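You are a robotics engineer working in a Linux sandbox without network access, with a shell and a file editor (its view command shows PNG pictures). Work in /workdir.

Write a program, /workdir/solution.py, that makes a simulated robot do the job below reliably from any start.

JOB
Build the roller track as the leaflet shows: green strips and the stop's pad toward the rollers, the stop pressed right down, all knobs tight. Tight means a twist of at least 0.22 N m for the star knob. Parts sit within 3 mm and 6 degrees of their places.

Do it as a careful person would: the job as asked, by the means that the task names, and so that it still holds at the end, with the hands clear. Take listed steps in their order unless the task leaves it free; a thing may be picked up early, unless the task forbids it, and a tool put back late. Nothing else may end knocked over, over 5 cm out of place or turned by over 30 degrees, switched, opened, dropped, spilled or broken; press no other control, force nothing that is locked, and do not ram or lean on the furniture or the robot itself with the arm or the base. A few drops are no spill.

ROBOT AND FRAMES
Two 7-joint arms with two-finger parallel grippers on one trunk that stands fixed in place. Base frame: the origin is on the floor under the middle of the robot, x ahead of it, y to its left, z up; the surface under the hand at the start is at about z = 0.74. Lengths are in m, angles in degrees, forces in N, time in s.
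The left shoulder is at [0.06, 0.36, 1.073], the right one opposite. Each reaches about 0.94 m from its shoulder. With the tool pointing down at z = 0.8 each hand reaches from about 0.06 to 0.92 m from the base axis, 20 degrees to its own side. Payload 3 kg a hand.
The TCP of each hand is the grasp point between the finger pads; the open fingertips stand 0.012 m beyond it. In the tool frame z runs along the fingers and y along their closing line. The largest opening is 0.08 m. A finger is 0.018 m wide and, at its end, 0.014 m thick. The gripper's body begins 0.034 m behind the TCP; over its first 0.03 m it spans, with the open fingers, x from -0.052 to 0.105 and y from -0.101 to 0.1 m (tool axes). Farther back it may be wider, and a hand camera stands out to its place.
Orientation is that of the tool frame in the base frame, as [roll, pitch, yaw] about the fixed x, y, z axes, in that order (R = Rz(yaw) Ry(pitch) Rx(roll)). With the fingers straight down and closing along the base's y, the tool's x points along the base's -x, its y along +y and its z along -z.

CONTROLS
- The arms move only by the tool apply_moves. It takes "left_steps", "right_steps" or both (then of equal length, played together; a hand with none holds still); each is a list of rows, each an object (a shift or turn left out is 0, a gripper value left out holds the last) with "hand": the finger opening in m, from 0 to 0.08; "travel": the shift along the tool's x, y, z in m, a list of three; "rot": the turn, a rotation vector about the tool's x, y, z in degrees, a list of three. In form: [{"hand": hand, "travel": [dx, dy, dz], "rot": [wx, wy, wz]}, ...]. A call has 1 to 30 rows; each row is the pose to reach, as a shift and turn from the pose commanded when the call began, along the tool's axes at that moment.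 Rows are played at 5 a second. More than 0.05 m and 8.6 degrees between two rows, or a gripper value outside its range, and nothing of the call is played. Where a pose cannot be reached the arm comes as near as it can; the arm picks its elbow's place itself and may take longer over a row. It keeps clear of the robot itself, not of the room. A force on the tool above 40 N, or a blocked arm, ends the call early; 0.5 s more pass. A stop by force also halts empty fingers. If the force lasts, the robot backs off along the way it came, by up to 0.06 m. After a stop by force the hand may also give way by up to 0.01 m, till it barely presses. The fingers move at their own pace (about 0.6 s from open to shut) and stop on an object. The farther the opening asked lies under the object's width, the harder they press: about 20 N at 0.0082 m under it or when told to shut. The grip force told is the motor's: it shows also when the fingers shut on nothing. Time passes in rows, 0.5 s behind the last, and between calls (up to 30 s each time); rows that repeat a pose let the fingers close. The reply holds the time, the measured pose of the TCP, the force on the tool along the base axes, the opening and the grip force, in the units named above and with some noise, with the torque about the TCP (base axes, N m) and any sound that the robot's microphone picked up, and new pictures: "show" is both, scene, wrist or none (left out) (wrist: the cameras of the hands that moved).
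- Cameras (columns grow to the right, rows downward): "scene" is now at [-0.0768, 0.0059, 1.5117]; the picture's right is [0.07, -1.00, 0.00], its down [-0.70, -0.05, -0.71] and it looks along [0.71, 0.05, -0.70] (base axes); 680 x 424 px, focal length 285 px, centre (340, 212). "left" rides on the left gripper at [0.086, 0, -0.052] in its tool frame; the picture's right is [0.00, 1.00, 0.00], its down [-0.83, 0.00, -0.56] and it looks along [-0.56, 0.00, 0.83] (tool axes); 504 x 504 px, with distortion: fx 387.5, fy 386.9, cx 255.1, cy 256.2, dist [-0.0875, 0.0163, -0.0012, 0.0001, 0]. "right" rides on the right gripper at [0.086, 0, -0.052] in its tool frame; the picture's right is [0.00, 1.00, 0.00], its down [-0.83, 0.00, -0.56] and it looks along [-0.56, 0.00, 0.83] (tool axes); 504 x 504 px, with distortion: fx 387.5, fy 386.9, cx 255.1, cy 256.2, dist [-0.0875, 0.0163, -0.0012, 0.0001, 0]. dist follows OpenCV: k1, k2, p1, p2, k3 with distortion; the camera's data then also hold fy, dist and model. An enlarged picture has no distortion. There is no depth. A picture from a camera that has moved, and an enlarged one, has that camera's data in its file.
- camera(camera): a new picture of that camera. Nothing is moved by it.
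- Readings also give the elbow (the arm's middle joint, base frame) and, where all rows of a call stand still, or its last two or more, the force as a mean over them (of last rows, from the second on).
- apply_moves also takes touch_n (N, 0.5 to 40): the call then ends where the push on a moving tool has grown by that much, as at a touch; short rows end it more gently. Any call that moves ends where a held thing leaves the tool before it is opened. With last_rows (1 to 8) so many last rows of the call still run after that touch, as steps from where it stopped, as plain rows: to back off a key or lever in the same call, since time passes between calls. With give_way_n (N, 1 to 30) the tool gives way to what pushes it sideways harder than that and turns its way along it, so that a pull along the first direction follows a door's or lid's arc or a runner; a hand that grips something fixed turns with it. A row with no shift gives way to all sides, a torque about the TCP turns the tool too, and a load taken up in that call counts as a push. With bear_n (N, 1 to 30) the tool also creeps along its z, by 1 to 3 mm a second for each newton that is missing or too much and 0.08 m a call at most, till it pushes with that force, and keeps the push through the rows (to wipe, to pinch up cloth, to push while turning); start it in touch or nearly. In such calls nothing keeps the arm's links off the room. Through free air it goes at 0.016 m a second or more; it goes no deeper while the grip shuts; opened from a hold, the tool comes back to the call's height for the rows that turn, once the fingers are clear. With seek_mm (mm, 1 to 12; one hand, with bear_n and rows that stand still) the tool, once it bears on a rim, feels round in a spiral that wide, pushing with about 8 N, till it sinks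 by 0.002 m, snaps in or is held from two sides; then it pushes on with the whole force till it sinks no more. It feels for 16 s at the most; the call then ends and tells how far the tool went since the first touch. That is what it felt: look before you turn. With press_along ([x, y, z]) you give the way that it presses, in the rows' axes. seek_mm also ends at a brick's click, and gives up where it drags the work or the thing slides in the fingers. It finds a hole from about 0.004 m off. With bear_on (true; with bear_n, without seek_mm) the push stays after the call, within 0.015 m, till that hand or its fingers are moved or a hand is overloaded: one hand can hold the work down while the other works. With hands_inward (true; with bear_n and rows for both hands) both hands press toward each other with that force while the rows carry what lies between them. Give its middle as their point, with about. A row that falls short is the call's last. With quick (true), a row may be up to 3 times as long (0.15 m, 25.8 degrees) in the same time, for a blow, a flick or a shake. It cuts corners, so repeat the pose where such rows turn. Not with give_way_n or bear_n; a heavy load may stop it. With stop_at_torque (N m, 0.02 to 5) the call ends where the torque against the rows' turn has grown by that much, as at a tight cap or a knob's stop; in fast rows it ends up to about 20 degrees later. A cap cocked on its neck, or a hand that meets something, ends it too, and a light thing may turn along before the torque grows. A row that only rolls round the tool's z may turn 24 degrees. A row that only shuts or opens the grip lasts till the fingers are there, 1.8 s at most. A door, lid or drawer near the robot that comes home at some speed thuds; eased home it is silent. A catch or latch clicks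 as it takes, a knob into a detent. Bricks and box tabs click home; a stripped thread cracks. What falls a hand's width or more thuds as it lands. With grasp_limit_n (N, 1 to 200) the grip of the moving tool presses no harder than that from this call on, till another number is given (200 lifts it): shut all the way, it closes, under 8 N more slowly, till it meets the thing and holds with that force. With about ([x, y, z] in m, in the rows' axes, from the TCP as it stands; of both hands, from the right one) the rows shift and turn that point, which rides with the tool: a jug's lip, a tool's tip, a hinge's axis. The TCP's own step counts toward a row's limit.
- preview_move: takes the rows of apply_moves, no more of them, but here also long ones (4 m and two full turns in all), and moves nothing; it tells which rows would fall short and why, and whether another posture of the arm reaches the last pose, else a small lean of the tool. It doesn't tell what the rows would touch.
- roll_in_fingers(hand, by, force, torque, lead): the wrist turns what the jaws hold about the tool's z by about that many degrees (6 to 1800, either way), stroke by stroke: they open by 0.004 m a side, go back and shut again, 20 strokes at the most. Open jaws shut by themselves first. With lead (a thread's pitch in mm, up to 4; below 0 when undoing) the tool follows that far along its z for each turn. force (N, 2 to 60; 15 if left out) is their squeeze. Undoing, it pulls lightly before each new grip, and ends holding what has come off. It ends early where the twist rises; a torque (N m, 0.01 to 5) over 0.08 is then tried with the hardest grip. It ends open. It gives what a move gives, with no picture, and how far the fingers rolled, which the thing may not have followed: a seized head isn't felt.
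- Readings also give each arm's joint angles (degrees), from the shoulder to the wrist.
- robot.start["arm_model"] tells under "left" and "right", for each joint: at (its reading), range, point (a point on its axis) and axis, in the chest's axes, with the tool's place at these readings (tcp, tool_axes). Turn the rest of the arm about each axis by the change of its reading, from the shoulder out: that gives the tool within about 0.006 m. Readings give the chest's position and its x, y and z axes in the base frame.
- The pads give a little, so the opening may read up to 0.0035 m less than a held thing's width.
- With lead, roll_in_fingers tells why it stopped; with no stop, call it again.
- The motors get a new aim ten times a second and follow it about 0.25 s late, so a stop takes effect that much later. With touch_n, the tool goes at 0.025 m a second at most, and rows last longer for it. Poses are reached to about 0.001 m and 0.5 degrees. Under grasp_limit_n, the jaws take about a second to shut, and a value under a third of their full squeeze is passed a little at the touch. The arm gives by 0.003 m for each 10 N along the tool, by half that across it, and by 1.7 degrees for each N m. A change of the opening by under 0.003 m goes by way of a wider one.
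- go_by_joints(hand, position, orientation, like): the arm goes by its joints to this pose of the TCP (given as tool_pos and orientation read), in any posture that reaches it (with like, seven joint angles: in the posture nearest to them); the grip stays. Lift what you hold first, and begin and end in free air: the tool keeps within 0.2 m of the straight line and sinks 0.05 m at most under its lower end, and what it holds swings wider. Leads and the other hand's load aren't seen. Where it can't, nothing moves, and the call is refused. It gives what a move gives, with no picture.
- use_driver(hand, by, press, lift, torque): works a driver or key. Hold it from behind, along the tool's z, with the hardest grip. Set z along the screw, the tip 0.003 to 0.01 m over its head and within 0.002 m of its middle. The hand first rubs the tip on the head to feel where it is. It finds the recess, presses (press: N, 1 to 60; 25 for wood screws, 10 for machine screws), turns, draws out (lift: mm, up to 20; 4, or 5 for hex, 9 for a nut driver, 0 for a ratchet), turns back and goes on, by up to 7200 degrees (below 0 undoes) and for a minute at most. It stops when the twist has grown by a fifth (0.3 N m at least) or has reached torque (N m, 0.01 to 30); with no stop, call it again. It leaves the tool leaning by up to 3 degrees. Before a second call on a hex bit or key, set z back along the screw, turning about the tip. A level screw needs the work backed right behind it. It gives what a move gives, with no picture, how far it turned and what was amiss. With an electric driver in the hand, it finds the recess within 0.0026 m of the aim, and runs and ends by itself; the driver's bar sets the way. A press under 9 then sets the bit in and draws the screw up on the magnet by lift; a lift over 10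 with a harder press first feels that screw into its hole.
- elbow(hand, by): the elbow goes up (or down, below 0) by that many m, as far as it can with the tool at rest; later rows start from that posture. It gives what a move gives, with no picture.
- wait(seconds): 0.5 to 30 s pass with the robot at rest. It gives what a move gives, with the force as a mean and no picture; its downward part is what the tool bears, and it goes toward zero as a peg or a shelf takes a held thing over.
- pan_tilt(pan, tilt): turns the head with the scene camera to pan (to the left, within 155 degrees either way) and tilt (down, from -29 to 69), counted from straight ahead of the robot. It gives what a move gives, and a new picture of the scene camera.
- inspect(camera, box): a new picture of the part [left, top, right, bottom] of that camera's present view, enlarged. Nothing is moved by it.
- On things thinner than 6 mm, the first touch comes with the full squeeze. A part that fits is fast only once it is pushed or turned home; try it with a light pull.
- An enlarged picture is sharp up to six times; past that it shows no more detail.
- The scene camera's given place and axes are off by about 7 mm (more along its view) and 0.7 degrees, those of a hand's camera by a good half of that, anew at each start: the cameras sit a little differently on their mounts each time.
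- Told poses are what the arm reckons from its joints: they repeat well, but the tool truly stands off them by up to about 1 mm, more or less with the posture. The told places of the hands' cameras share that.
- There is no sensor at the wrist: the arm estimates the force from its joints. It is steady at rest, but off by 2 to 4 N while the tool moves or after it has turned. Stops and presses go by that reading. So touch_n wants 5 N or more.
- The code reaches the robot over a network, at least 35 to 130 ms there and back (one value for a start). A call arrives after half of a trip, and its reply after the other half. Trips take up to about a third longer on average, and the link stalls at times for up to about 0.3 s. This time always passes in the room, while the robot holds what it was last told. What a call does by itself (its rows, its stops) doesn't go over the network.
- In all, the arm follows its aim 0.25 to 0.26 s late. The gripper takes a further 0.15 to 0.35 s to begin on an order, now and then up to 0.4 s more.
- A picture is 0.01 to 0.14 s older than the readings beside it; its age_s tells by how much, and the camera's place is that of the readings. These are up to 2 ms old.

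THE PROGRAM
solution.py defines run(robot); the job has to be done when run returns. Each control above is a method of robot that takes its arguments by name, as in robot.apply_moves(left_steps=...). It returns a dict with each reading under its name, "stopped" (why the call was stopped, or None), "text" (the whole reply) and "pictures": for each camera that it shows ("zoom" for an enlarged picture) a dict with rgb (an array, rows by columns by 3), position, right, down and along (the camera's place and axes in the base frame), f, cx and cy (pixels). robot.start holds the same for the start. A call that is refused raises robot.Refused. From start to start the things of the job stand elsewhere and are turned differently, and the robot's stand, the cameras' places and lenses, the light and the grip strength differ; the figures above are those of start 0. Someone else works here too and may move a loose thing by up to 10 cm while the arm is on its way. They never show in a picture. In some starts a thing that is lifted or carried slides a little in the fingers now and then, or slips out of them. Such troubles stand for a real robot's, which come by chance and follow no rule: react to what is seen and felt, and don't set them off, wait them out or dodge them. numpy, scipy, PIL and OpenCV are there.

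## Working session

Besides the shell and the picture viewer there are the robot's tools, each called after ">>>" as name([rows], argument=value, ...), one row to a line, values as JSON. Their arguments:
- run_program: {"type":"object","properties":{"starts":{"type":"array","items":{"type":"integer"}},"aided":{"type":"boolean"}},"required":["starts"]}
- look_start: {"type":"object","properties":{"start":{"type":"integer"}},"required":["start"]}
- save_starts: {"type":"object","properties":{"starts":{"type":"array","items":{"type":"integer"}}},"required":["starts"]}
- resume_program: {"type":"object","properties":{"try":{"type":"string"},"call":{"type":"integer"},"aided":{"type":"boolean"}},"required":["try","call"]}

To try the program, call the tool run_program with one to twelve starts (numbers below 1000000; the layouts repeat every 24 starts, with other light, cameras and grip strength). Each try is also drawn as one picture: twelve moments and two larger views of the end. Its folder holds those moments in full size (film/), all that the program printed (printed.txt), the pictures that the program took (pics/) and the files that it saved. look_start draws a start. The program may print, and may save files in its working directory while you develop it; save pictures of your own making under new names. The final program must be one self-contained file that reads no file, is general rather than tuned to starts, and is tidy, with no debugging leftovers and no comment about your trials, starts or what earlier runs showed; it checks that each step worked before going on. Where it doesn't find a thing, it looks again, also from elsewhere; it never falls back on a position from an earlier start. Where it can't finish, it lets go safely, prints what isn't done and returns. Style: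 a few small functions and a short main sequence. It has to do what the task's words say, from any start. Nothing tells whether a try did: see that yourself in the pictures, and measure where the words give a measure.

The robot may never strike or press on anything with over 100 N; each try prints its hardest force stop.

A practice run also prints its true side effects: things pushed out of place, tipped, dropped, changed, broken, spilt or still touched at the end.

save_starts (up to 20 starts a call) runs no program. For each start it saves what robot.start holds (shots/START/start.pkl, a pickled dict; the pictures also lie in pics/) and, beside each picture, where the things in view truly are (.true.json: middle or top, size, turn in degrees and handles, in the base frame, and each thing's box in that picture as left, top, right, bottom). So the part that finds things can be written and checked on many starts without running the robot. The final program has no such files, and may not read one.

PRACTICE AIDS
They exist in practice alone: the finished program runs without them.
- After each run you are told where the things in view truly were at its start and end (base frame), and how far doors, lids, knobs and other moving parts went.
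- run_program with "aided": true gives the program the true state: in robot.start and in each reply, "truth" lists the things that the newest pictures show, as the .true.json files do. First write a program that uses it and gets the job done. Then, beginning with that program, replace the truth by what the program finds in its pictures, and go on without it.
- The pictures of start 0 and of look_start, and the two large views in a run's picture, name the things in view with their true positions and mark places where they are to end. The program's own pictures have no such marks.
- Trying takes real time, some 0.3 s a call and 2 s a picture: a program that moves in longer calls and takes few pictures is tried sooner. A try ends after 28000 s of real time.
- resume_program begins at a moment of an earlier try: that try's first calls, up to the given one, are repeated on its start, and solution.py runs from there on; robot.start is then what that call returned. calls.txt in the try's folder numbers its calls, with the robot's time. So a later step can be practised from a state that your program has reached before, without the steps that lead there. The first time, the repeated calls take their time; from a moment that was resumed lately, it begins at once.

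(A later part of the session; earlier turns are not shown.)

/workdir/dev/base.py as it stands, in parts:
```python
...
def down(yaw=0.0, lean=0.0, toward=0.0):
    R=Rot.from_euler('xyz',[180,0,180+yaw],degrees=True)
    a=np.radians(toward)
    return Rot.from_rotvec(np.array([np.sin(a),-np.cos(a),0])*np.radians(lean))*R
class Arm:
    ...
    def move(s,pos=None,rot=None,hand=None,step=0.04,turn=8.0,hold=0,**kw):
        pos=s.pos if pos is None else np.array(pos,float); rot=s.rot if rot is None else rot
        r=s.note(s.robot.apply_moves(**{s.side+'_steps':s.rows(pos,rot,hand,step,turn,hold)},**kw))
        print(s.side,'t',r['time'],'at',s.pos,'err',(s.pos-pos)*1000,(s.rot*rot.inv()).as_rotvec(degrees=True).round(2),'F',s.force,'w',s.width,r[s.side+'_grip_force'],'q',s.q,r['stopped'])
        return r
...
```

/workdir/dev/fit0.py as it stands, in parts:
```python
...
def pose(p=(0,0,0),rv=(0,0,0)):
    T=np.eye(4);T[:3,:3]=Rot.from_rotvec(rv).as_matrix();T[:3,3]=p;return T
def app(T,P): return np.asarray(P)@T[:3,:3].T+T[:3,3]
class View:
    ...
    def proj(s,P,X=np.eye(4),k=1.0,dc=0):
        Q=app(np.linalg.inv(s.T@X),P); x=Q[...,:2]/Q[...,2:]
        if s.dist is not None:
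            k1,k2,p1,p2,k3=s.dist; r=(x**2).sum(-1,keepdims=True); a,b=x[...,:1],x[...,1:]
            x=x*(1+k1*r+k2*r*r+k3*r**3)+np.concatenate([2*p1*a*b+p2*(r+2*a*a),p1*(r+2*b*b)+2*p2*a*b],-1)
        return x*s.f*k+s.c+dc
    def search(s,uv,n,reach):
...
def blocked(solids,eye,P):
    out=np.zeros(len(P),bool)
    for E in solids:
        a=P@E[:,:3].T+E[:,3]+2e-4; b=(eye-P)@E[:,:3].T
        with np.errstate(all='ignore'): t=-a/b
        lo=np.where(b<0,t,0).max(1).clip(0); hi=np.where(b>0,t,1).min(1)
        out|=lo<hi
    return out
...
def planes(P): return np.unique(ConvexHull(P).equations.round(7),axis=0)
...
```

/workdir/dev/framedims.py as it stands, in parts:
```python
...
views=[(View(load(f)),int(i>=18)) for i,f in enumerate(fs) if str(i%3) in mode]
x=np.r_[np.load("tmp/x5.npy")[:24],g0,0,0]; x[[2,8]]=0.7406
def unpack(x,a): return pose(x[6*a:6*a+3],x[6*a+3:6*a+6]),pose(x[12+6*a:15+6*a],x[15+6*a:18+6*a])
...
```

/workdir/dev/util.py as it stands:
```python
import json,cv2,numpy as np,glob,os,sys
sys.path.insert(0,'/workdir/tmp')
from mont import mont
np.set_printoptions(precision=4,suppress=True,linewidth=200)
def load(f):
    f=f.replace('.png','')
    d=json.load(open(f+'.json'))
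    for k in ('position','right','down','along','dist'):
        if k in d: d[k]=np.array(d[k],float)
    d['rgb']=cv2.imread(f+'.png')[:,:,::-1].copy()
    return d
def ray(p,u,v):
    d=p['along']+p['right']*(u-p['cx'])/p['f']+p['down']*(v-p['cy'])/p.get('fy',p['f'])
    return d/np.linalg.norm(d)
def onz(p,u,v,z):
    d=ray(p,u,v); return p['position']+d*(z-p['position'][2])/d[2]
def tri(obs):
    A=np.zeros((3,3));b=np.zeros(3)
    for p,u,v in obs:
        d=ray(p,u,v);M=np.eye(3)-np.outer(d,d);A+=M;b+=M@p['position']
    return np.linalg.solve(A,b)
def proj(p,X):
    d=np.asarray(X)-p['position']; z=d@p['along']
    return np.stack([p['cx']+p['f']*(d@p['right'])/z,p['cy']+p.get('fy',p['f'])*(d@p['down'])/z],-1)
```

View /workdir/tmp/a.png

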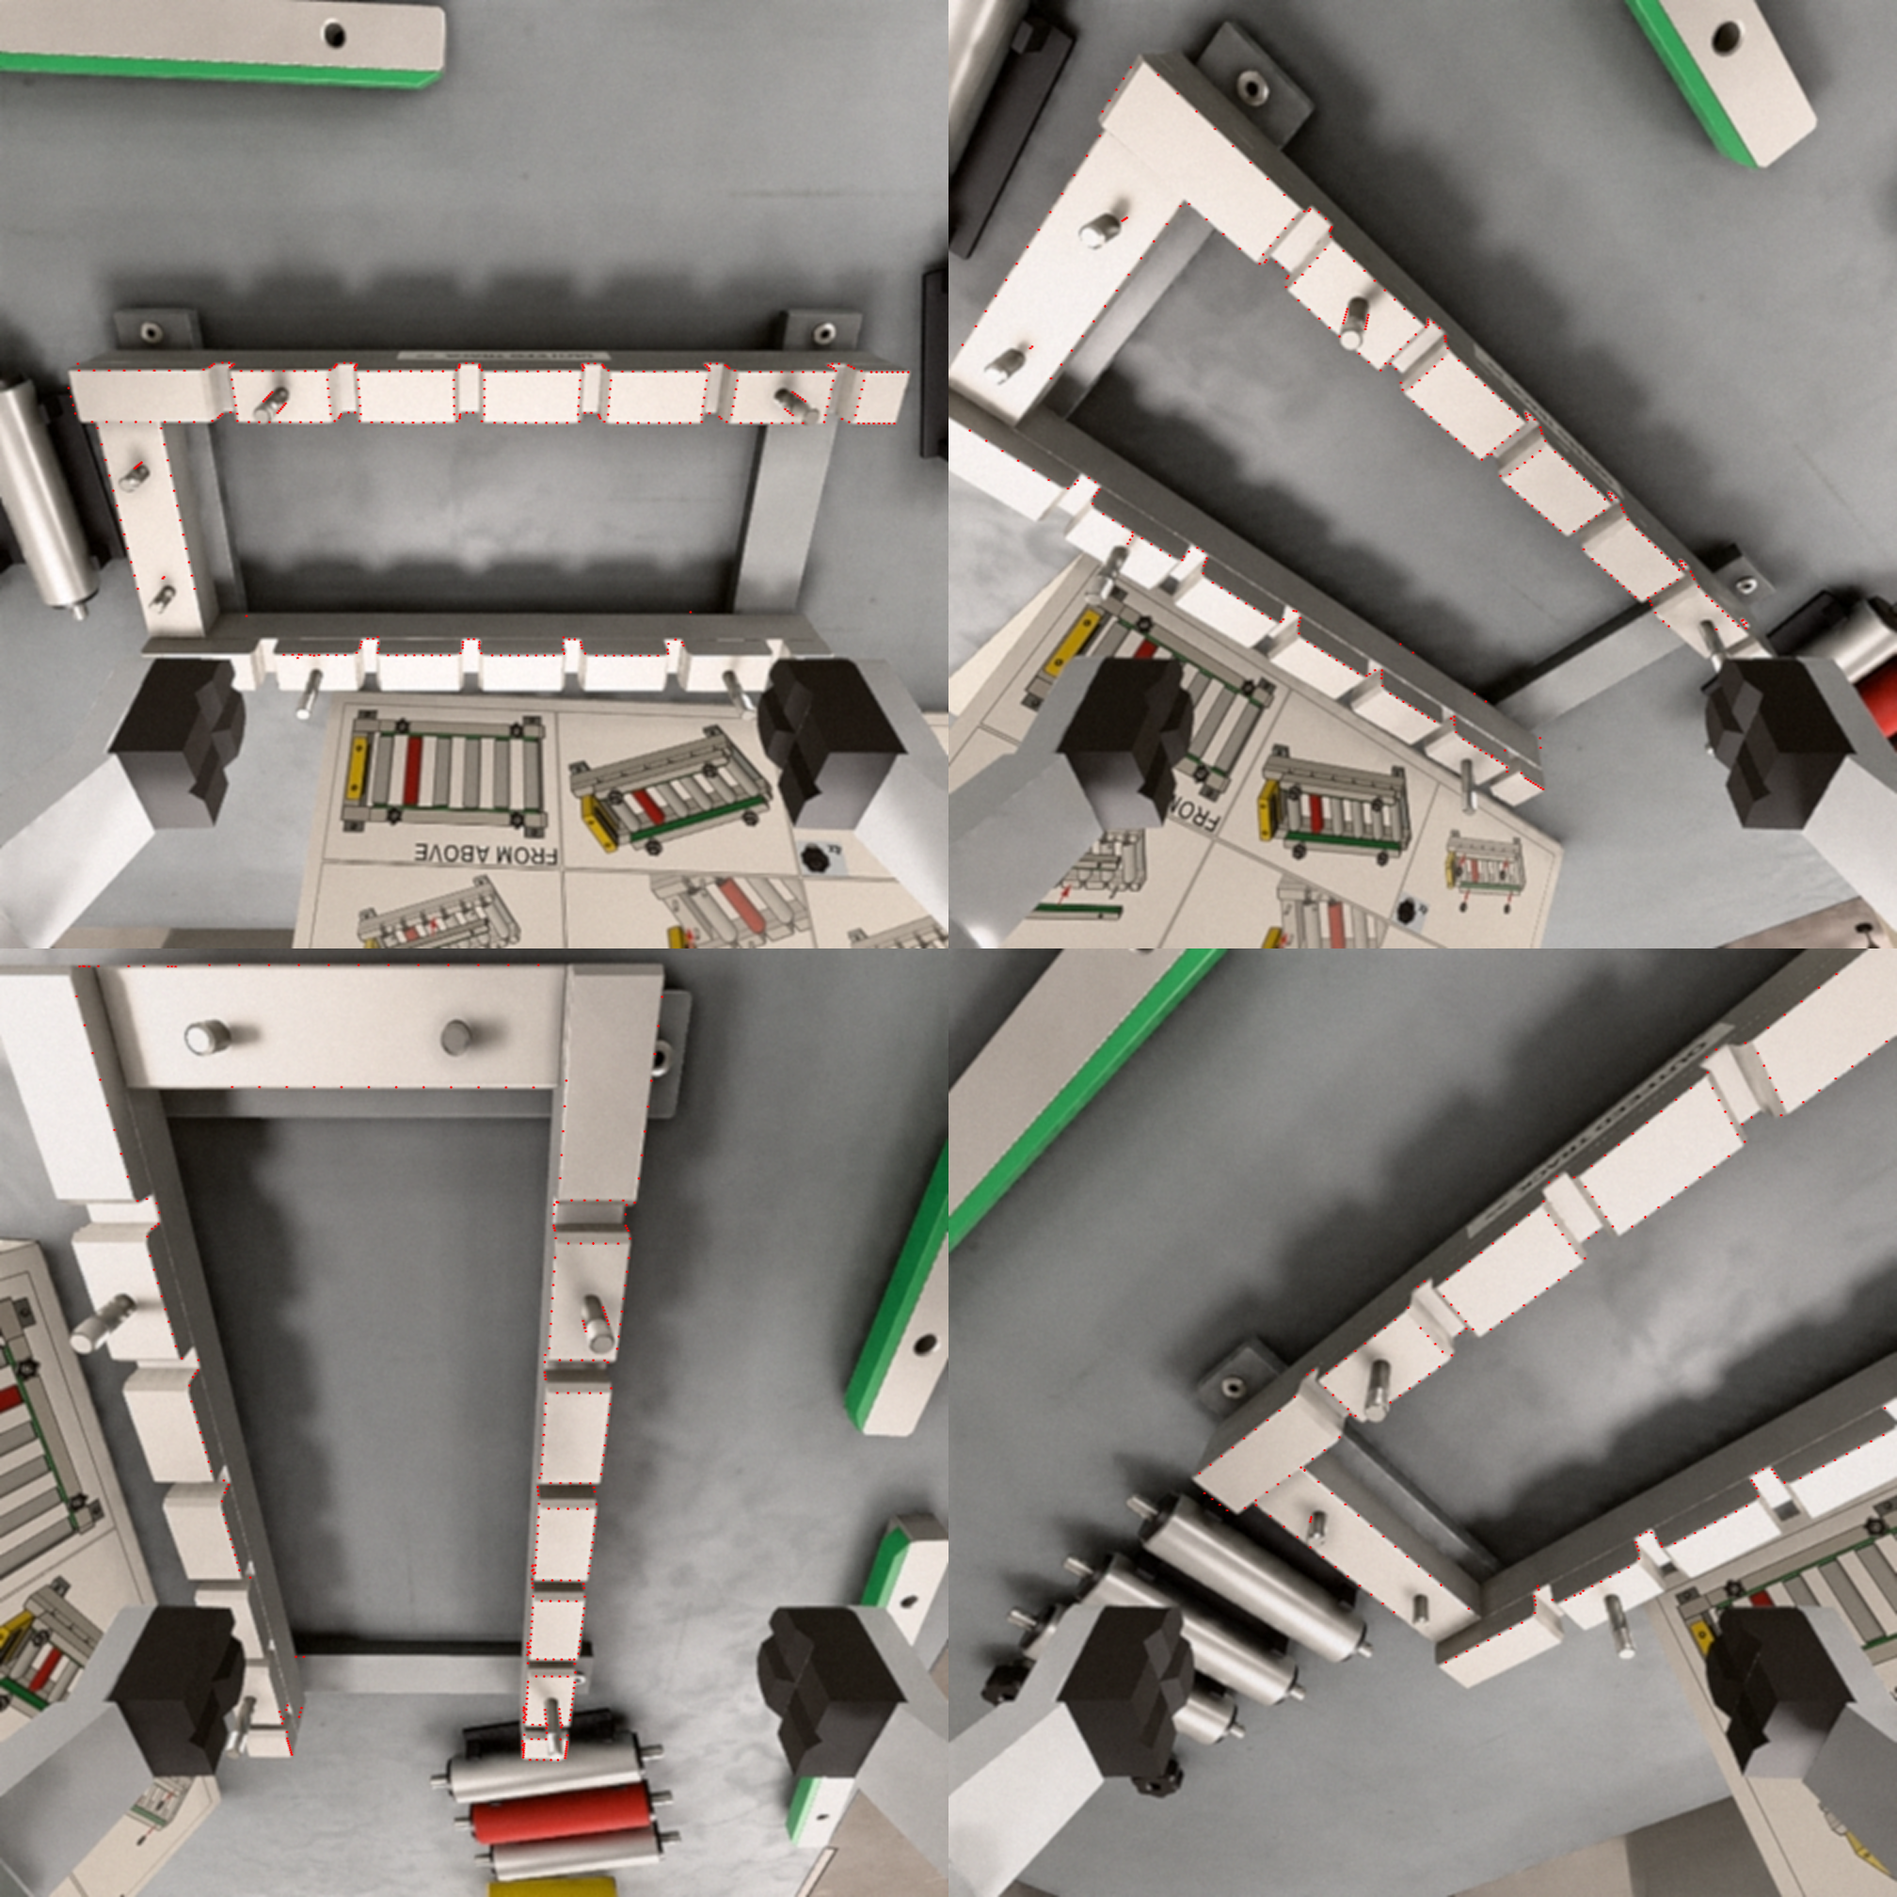

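```bash
cd /workdir; sed -i 's/^g0=.*/g0=np.array([0.187,0.066,0.090,0.050,0.036,0.159,0.056,0.0046,0.0025,0.003,0.131,-0.093,0.079,0.004,-0.172,0.032,0.004,-0.187,-0.157,0.036])/; s/x\[\[2,8\]\]=0.7406/x[[2,8]]=0.7406; x[[0,6]]+=0.012/' dev/framedims.py; echo "np.save('tmp/x5b.npy',x)" >> dev/framedims.py; time python3 dev/framedims.py 0 1e5; time python3 dev/framedims.py 12 1e5
```

```text
4 [0.25, 0.27, 0.31, 0.3, 0.22, 0.35, 0.23, 0.2, 0.32, 0.19, 0.23, 0.22]
4 [0.24, 0.28, 0.31, 0.31, 0.23, 0.35, 0.25, 0.2, 0.31, 0.2, 0.22, 0.23]
3 [0.22, 0.27, 0.31, 0.28, 0.23, 0.32, 0.23, 0.2, 0.28, 0.19, 0.19, 0.21]
3 [0.22, 0.27, 0.31, 0.29, 0.23, 0.32, 0.23, 0.19, 0.3, 0.2, 0.21, 0.22]
2 [0.22, 0.26, 0.31, 0.29, 0.22, 0.3, 0.22, 0.2, 0.27, 0.18, 0.19, 0.2]
2 [0.22, 0.25, 0.3, 0.29, 0.22, 0.3, 0.22, 0.2, 0.28, 0.18, 0.19, 0.2]
1.5 [0.22, 0.25, 0.3, 0.28, 0.21, 0.29, 0.22, 0.19, 0.26, 0.18, 0.18, 0.19]
frame [ 0.8273 -0.0063  0.7402] [ 0.0212  0.0466 -0.0371] cam [-2.4587  4.6507 -1.6549] [-0.2143 -0.1311 -0.087 ] 4.6925086366515775e-08
frame [ 0.8255 -0.0084  0.7405] [-0.0459  0.0348 -0.0828] cam [ 0.1388 -1.2285  1.1889] [-0.2134 -0.6004  0.0984] -3.786011224690113e-09
{'Lh': 185.81, 'Wi': 65.87, 'Wo': 89.9, 'Zt': 50.22, 'Zf': 36.12, 'y0': 158.37, 'pitch': 55.89, 'sw': 4.65, 'c': 2.08, 'cz': 3.91, 'sy1': 130.45, 'sy2': -92.96, 'sx': 78.92, 'sr': 3.6, 'py': -171.07, 'px': 34.95, 'pr': 3.69, 'by0': -187.77, 'by1': -157.22, 'bz': 35.66}
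4 [0.25, 0.22, 0.3, 0.35, 0.3, 0.42, 0.2, 0.35, 0.23, 0.31, 0.31, 0.26, 0.21, 0.26, 0.27, 0.24, 0.29, 0.34, 0.26, 0.3, 0.26, 0.26, 0.23, 0.38]
4 [0.23, 0.2, 0.3, 0.32, 0.28, 0.43, 0.2, 0.33, 0.24, 0.36, 0.3, 0.3, 0.2, 0.26, 0.26, 0.22, 0.27, 0.34, 0.25, 0.32, 0.25, 0.3, 0.23, 0.36]
3 [0.23, 0.2, 0.29, 0.31, 0.27, 0.37, 0.21, 0.28, 0.23, 0.29, 0.3, 0.29, 0.2, 0.27, 0.24, 0.21, 0.27, 0.33, 0.26, 0.3, 0.25, 0.25, 0.23, 0.38]
3 [0.23, 0.2, 0.29, 0.3, 0.27, 0.39, 0.21, 0.28, 0.22, 0.29, 0.28, 0.28, 0.2, 0.28, 0.25, 0.22, 0.26, 0.33, 0.26, 0.3, 0.24, 0.24, 0.23, 0.38]
2 [0.22, 0.2, 0.28, 0.32, 0.26, 0.38, 0.21, 0.28, 0.2, 0.3, 0.27, 0.3, 0.2, 0.28, 0.24, 0.22, 0.25, 0.3, 0.25, 0.28, 0.25, 0.24, 0.23, 0.38]
2 [0.22, 0.2, 0.28, 0.32, 0.26, 0.39, 0.21, 0.28, 0.21, 0.3, 0.27, 0.27, 0.2, 0.29, 0.24, 0.22, 0.25, 0.29, 0.26, 0.28, 0.24, 0.24, 0.22, 0.38]
1.5 [0.21, 0.21, 0.27, 0.31, 0.24, 0.36, 0.21, 0.29, 0.21, 0.3, 0.27, 0.24, 0.18, 0.29, 0.23, 0.22, 0.23, 0.28, 0.24, 0.27, 0.24, 0.27, 0.21, 0.38]
frame [ 0.8273 -0.0062  0.7393] [-0.0173  0.0785 -0.0441] cam [-2.4902  4.3214 -1.3301] [-0.1793 -0.1594 -0.096 ] 2.727965504973488e-08
frame [ 0.8255 -0.0084  0.7397] [-0.0384  0.0587 -0.0865] cam [ 0.1478 -1.6704  1.5315] [-0.1964 -0.6239  0.1024] -9.314529592462338e-08
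{'Lh': 186.04, 'Wi': 66.01, 'Wo': 89.97, 'Zt': 50.27, 'Zf': 36.05, 'y0': 158.45, 'pitch': 55.95, 'sw': 4.6, 'c': 2.18, 'cz': 3.65, 'sy1': 130.5, 'sy2': -93.26, 'sx': 79.08, 'sr': 3.66, 'py': -171.42, 'px': 35.03, 'pr': 3.71, 'by0': -188.16, 'by1': -157.61, 'bz': 35.68}
real	0m12.958s
user	0m17.233s
sys	0m0.158s

real	0m18.165s
user	0m22.417s
sys	0m0.346s
```

View /workdir/tmp/a.png

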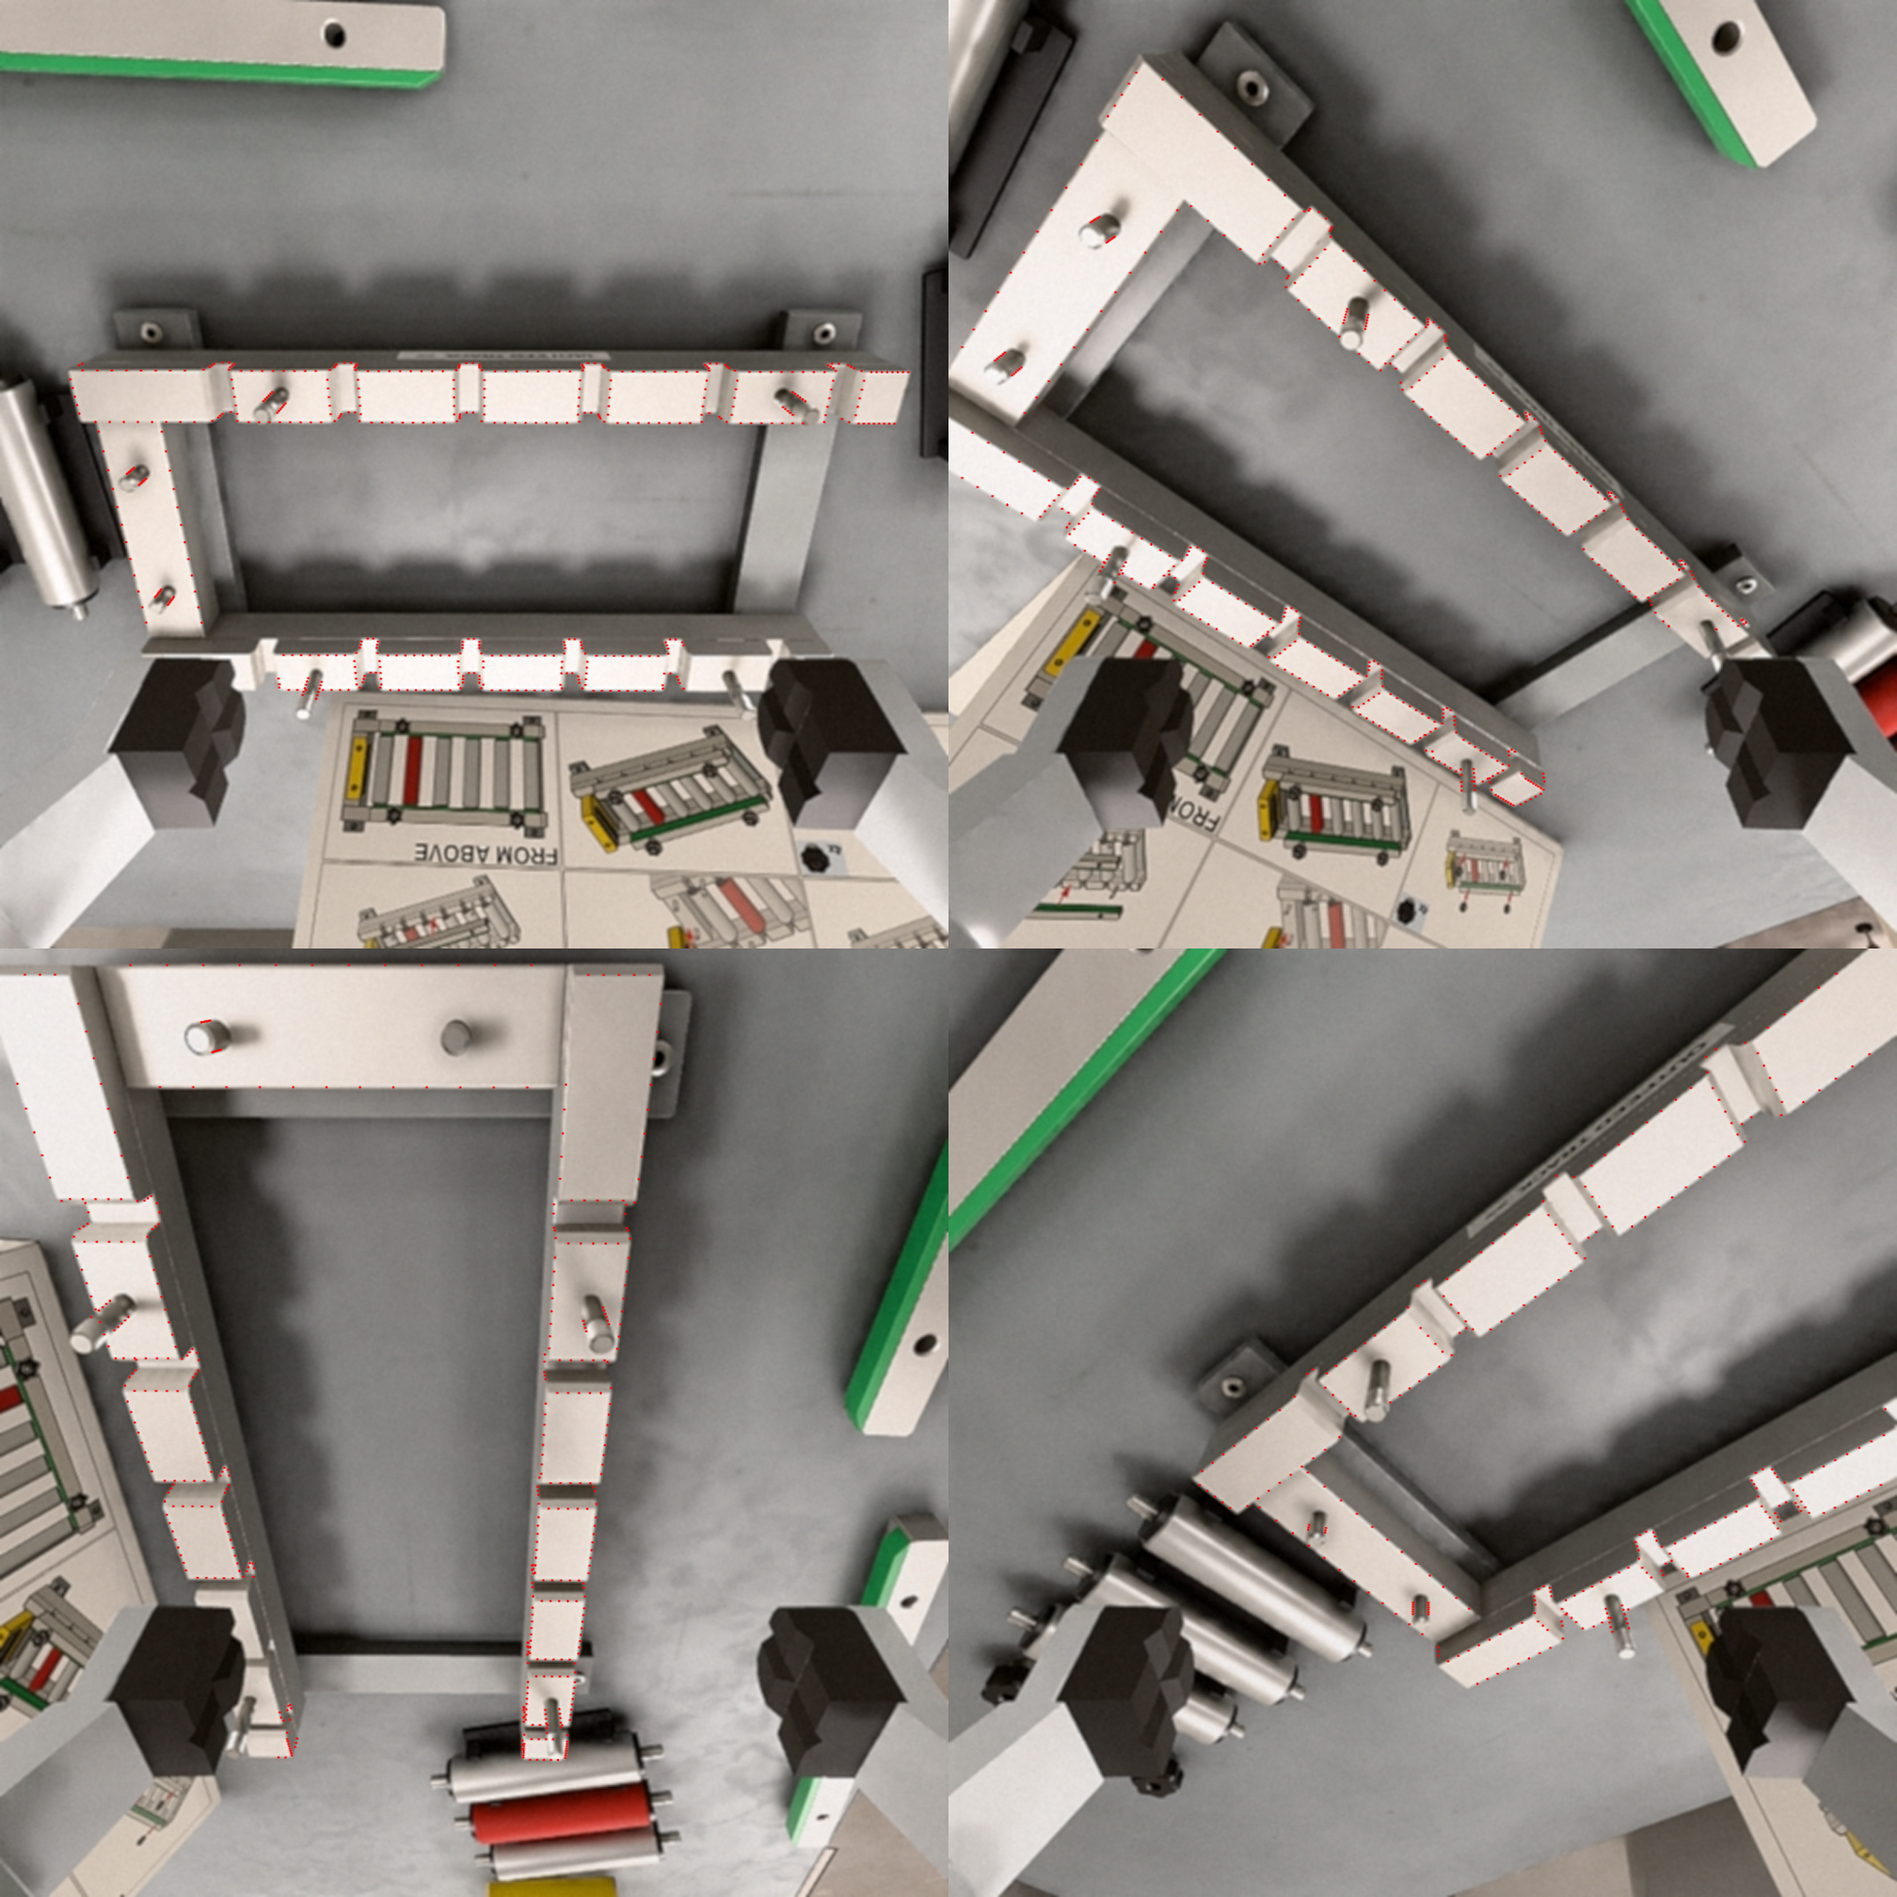

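```bash
cd /workdir; cat > dev/core0.py <<'E'
from fit0 import *
def unit(v): return v/np.maximum(np.linalg.norm(v,axis=-1,keepdims=True),1e-12)
def flat(x,y,z=0,yaw=0): return pose((x,y,z),(0,0,np.radians(yaw)))
def circle(r,x=0,y=0,n=36):
    a=np.linspace(0,2*np.pi,n,endpoint=False); return np.c_[x+r*np.cos(a),y+r*np.sin(a)]
def rect(x0,x1,y0,y1): return np.array([(x0,y0),(x1,y0),(x1,y1),(x0,y1)],float)
def loft(*levels,axis=2):
    return np.array([np.roll(np.c_[o,np.full(len(o),h)],axis+1,axis=1) for o,h in levels])/1000
def prism(o,a,b,axis=2): return loft((o,a),(o,b),axis=axis)
class Shape:
    def __init__(s,step,solids,counts=None):
        rows=[]; s.hulls=[planes(r.reshape(-1,3)) for r in solids]
        for k,r in enumerate(solids):
            nxt=np.roll(r,-1,1); side=unit(np.cross(nxt[1:]-r[:-1],r[1:]-nxt[:-1]))
            cap=np.broadcast_to(unit(np.cross(r[0],nxt[0]).sum(0)),r[:1].shape)
            f=np.concatenate([-cap,side,cap])
            for e in ((r,nxt,f[:-1],f[1:]),(r[:-1],r[1:],side,np.roll(side,1,1))):
                e=np.concatenate(e,-1).reshape(-1,12); rows.append(np.c_[e,np.full(len(e),k)])
        e=np.concatenate(rows); n=np.maximum(1,np.linalg.norm(e[:,3:6]-e[:,:3],axis=1)//(step/1000)).astype(int) if counts is None else counts
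        s.counts=n
        t=np.concatenate([(np.arange(m)+1)/(m+1) for m in n])[:,None]; e=np.repeat(e,n,0)
        s.P=e[:,:3]*(1-t)+e[:,3:6]*t; s.T=unit(e[:,3:6]-e[:,:3]); s.n1,s.n2,s.own=e[:,6:9],e[:,9:12],e[:,12]
        s.sharp=(s.n1*s.n2).sum(1)<0.88
    def visible(s,eye):
        d=unit(eye-s.P); a,b=(s.n1*d).sum(1)>0,(s.n2*d).sum(1)>0
        i=np.flatnonzero(((a!=b)|(a&s.sharp))&(abs((d*s.T).sum(1))<0.95))
        for k,h in enumerate(s.hulls): i=i[(s.own[i]==k)|~blocked([h],eye,s.P[i])]
        return i
def frame_shape():
    S=[prism(rect(-66,66,-206,-176),10,36)]
    for x0,x1 in ((-90,-66),(66,90)):
        S.append(prism(rect(x0,x1,-206,168),8,36))
        for y in range(-168,169,56):
            o=np.array([(-23.4,36),(23.4,36),(23.4,46.4),(21.2,50),(-21.2,50),(-23.4,46.4)])+(y,0)
            o[:,0]=np.where(o[:,0]<-168,-205,np.minimum(o[:,0],168))
            S.append(prism(o,x0,x1,axis=0))
    return Shape(5,S)
def observe(v,X,sh,T,reach,minw=12):
    eye=app(np.linalg.inv(T),(v.T@X)[:3,3]); i=sh.visible(eye)
    uv=v.proj(app(T,sh.P[i]),X); n=unit(v.proj(app(T,sh.P[i]+1e-4*sh.T[i]),X)-uv)[:,::-1]*[1,-1]
    xy=(uv-v.c)/v.f
    ok=(uv>6).all(1)&(uv<np.array(v.rgb.shape[1::-1])-6).all(1)
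    if v.rgb.shape[0]==504: ok&=~((xy[:,1]>0.22)&(abs(xy[:,0])>0.3))
    i,uv,n=i[ok],uv[ok],n[ok]
    if not len(i): return i,uv,n,0
    d,w=v.search(uv,n,reach); k=w>minw
    return i[k],(uv+n*d[:,None])[k],n[k],np.mean(k&(abs(d)<1))
E
cat > dev/frames24.py <<'E'
from core0 import *
FR=frame_shape(); I=np.eye(4)
out=[]
for s in range(24):
    v=View(load(f'shots/{s}/pics/000_scene'))
    g=v.im.mean(2)
    top=np.array([(x,y,0.05) for x in (-.078,.078) for y in np.arange(-.2,.165,.008)])
    neg=np.array([(x,y,0.05) for x in (-.105,.05) for y in np.arange(-.16,.165,.016)]+[(x,y,0.05) for x in (-.078,.078) for y in (-.22,-.215,-.225,.177,.183,.188)]*2)
    best=None
    G=np.stack(np.meshgrid(np.arange(.76,.9,.003),np.arange(-.08,.08,.003),[0.74]),-1).reshape(-1,1,3)
    for yaw in range(-10,11):
        R=flat(0,0,0,yaw)
        def val(P):
            uv=v.proj(G+app(R,P)).astype(np.float32); return cv2.remap(g,uv[...,0],uv[...,1],cv2.INTER_LINEAR).mean(1)
        sc=val(top)-val(neg); k=sc.argmax()
        if best is None or sc[k]>best[0]: best=(sc[k],*G[k,0,:2],yaw)
    x=np.array(best[1:],float)
    for reach in (2,2,1.5,1):
        i,m,n,q=observe(v,I,FR,flat(x[0],x[1],.74,x[2]),reach)
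        x=least_squares(lambda x:((v.proj(app(flat(x[0],x[1],.74,x[2]),FR.P[i]))-m)*n).sum(1),x,loss='cauchy',f_scale=.5,x_scale='jac').x
    T=flat(x[0],x[1],.74,x[2])
    a=app(T,[.079,.112,0]);b=app(T,[.079,-.112,0]);c=app(T,[-.079,.112,0]);d=app(T,[-.079,-.112,0])
    h=lambda p,s:round(float(np.hypot(p[0]-.06,p[1]-.36*s)),3)
    print(s,x,round(q,2),'far L',h(a,1),'far R',h(b,-1),'near L',h(c,1),h(c,-1),'near R',h(d,-1))
    out.append(x)
np.save('tmp/frames.npy',out)
import collections
D=collections.defaultdict(list)
for s in range(24):
    seen={}
    for c in ('scene','left','right'):
        for t in json.load(open(f'shots/{s}/pics/000_{c}.true.json'))['things']: seen[t['name'],tuple(t['centre'])]=t
    for t in seen.values(): D[t['name'],t['centre'][1]>0].append(t['centre']+[t['yaw']]+t['size'])
for k,v in D.items(): print(k,len(v),np.min(v,0),np.max(v,0))
E
time python3 dev/frames24.py
```

```text
0 [0.8074 0.0052 1.2175] 0.73 far L 0.859 far R 0.867 near L 0.709 0.818 near R 0.716
1 [0.8317 0.0222 0.4854] 0.72 far L 0.879 far R 0.894 near L 0.728 0.85 near R 0.744
2 [0.8156 0.012  0.925 ] 0.72 far L 0.865 far R 0.876 near L 0.715 0.83 near R 0.726
3 [0.8134 0.0183 0.6231] 0.54 far L 0.862 far R 0.875 near L 0.712 0.832 near R 0.726
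4 [ 0.8506  0.007  -1.0684] 0.68 far L 0.905 far R 0.904 near L 0.753 0.86 near R 0.754
5 [ 0.8285 -0.0011  0.151 ] 0.72 far L 0.883 far R 0.883 near L 0.733 0.835 near R 0.733
6 [0.8466 0.0071 0.3007] 0.75 far L 0.898 far R 0.903 near L 0.747 0.854 near R 0.753
7 [0.8178 0.0066 0.0774] 0.77 far L 0.871 far R 0.875 near L 0.72 0.83 near R 0.725
8 [ 0.8547 -0.0007  0.9356] 0.78 far L 0.906 far R 0.91 near L 0.756 0.855 near R 0.759
9 [ 0.8227  0.0203 -0.3479] 0.75 far L 0.873 far R 0.883 near L 0.721 0.843 near R 0.734
10 [ 0.815   0.0003 -0.7195] 0.76 far L 0.872 far R 0.868 near L 0.721 0.826 near R 0.719
11 [ 0.8068  0.019  -0.1278] 0.74 far L 0.857 far R 0.868 near L 0.706 0.829 near R 0.719
12 [0.8244 0.0181 0.316 ] 0.75 far L 0.873 far R 0.885 near L 0.722 0.842 near R 0.736
13 [0.8155 0.0143 0.2995] 0.76 far L 0.866 far R 0.875 near L 0.715 0.832 near R 0.726
14 [0.8393 0.0123 0.0705] 0.75 far L 0.89 far R 0.897 near L 0.739 0.851 near R 0.747
15 [ 0.8267  0.0058 -0.8305] 0.77 far L 0.882 far R 0.881 near L 0.73 0.839 near R 0.732
16 [0.8341 0.0225 0.7709] 0.82 far L 0.881 far R 0.897 near L 0.73 0.851 near R 0.747
17 [0.8171 0.0163 0.1293] 0.7 far L 0.867 far R 0.877 near L 0.716 0.835 near R 0.728
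18 [ 0.8354  0.0005 -0.5837] 0.74 far L 0.891 far R 0.888 near L 0.74 0.843 near R 0.739
19 [0.8423 0.0092 0.0902] 0.71 far L 0.894 far R 0.899 near L 0.743 0.852 near R 0.749
20 [ 0.8229 -0.     -0.3509] 0.73 far L 0.878 far R 0.877 near L 0.728 0.832 near R 0.727
21 [0.8256 0.0136 0.172 ] 0.77 far L 0.876 far R 0.885 near L 0.725 0.841 near R 0.735
22 [ 0.8247  0.0192 -0.4227] 0.78 far L 0.875 far R 0.884 near L 0.723 0.844 near R 0.735
23 [ 0.8338  0.0149 -0.1044] 0.75 far L 0.884 far R 0.892 near L 0.733 0.849 near R 0.743
('steel roller', True) 48 [   0.714    0.222    0.76  -116.       0.029    0.156    0.029] [  0.854   0.378   0.76  -64.      0.029   0.156   0.029]
('steel roller', False) 72 [   0.71    -0.384    0.76  -106.       0.029    0.156    0.029] [  0.854  -0.233   0.76  -74.      0.029   0.156   0.029]
('brake roller', True) 24 [   0.721    0.28     0.76  -116.       0.029    0.156    0.029] [  0.852   0.32    0.76  -64.      0.029   0.156   0.029]
('guide rail', True) 24 [   0.554    0.156    0.75  -115.       0.312    0.028    0.02 ] [  0.665   0.322   0.75  -68.      0.312   0.028   0.02 ]
('guide rail', False) 24 [   0.552   -0.342    0.75  -105.       0.312    0.028    0.02 ] [  0.644  -0.178   0.75  -64.      0.312   0.028   0.02 ]
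('star knob', False) 96 [   0.542   -0.518    0.751 -127.       0.034    0.032    0.022] [  0.941  -0.323   0.751 -51.      0.034   0.032   0.022]
('end stop', True) 24 [   0.626    0.372    0.766 -129.       0.032    0.11     0.052] [  0.854   0.492   0.766 -56.      0.032   0.11    0.052]
('roller cradle', True) 18 [   0.721    0.28     0.749 -116.       0.168    0.1      0.019] [  0.825   0.32    0.749 -64.      0.168   0.1     0.019]
('roller cradle', False) 19 [   0.713   -0.324    0.749 -106.       0.168    0.1      0.019] [  0.836  -0.291   0.749 -74.      0.168   0.1     0.019]
real	0m26.722s
user	0m20.924s
sys	0m6.011s
```

```bash
cd /workdir; cat dev/base.py > solution.py; cat >> solution.py <<'E'
def aim(target,dist,rot):
    cam=np.array(target)-dist*rot.apply([-0.5623,0,0.8269])
    return cam-rot.apply([0.086,0,-0.052])
def zoom(robot,pts):
    p=robot.start['pictures']['scene']; d=np.array(pts)-p['position']; z=d@p['along']
    u=p['cx']+p['f']*(d@p['right'])/z; v=p['cy']+p['f']*(d@p['down'])/z
    return robot.inspect(camera='scene',box=[int(max(0,u.min())),int(max(0,v.min())),int(min(680,u.max())),int(min(424,v.max()))])
def run(robot):
    L,R=Arm(robot,'left'),Arm(robot,'right')
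    for A,s in ((R,-1),(L,1)): A.move([0.56,s*0.40,1.15],down(0))
    zoom(robot,[(x,y,0.76) for x in (0.46,1.02) for y in (-0.62,0.03)])
    zoom(robot,[(x,y,0.76) for x in (0.46,1.02) for y in (0.62,-0.03)])
    zoom(robot,[(0.72,-0.25,0.74),(0.72,0.25,0.74),(1.05,0,1.1)])
    for A,s in ((R,-1),(L,1)):
        for tgt,dist,yaw,lean in (([0.80,s*0.05,0.785],0.26,-90*s,0),([0.79,s*0.02,0.785],0.30,-15*s,0),([0.79,s*0.10,0.785],0.26,50*s,0),([0.86,s*0.10,0.785],0.24,-15*s,25)):
            rot=down(yaw,lean,yaw)
            A.move(aim(tgt,dist,rot),rot,hold=2,show='wrist')
        A.move([0.56,s*0.40,1.15],down(0))
E
```

```text
(no output)
```

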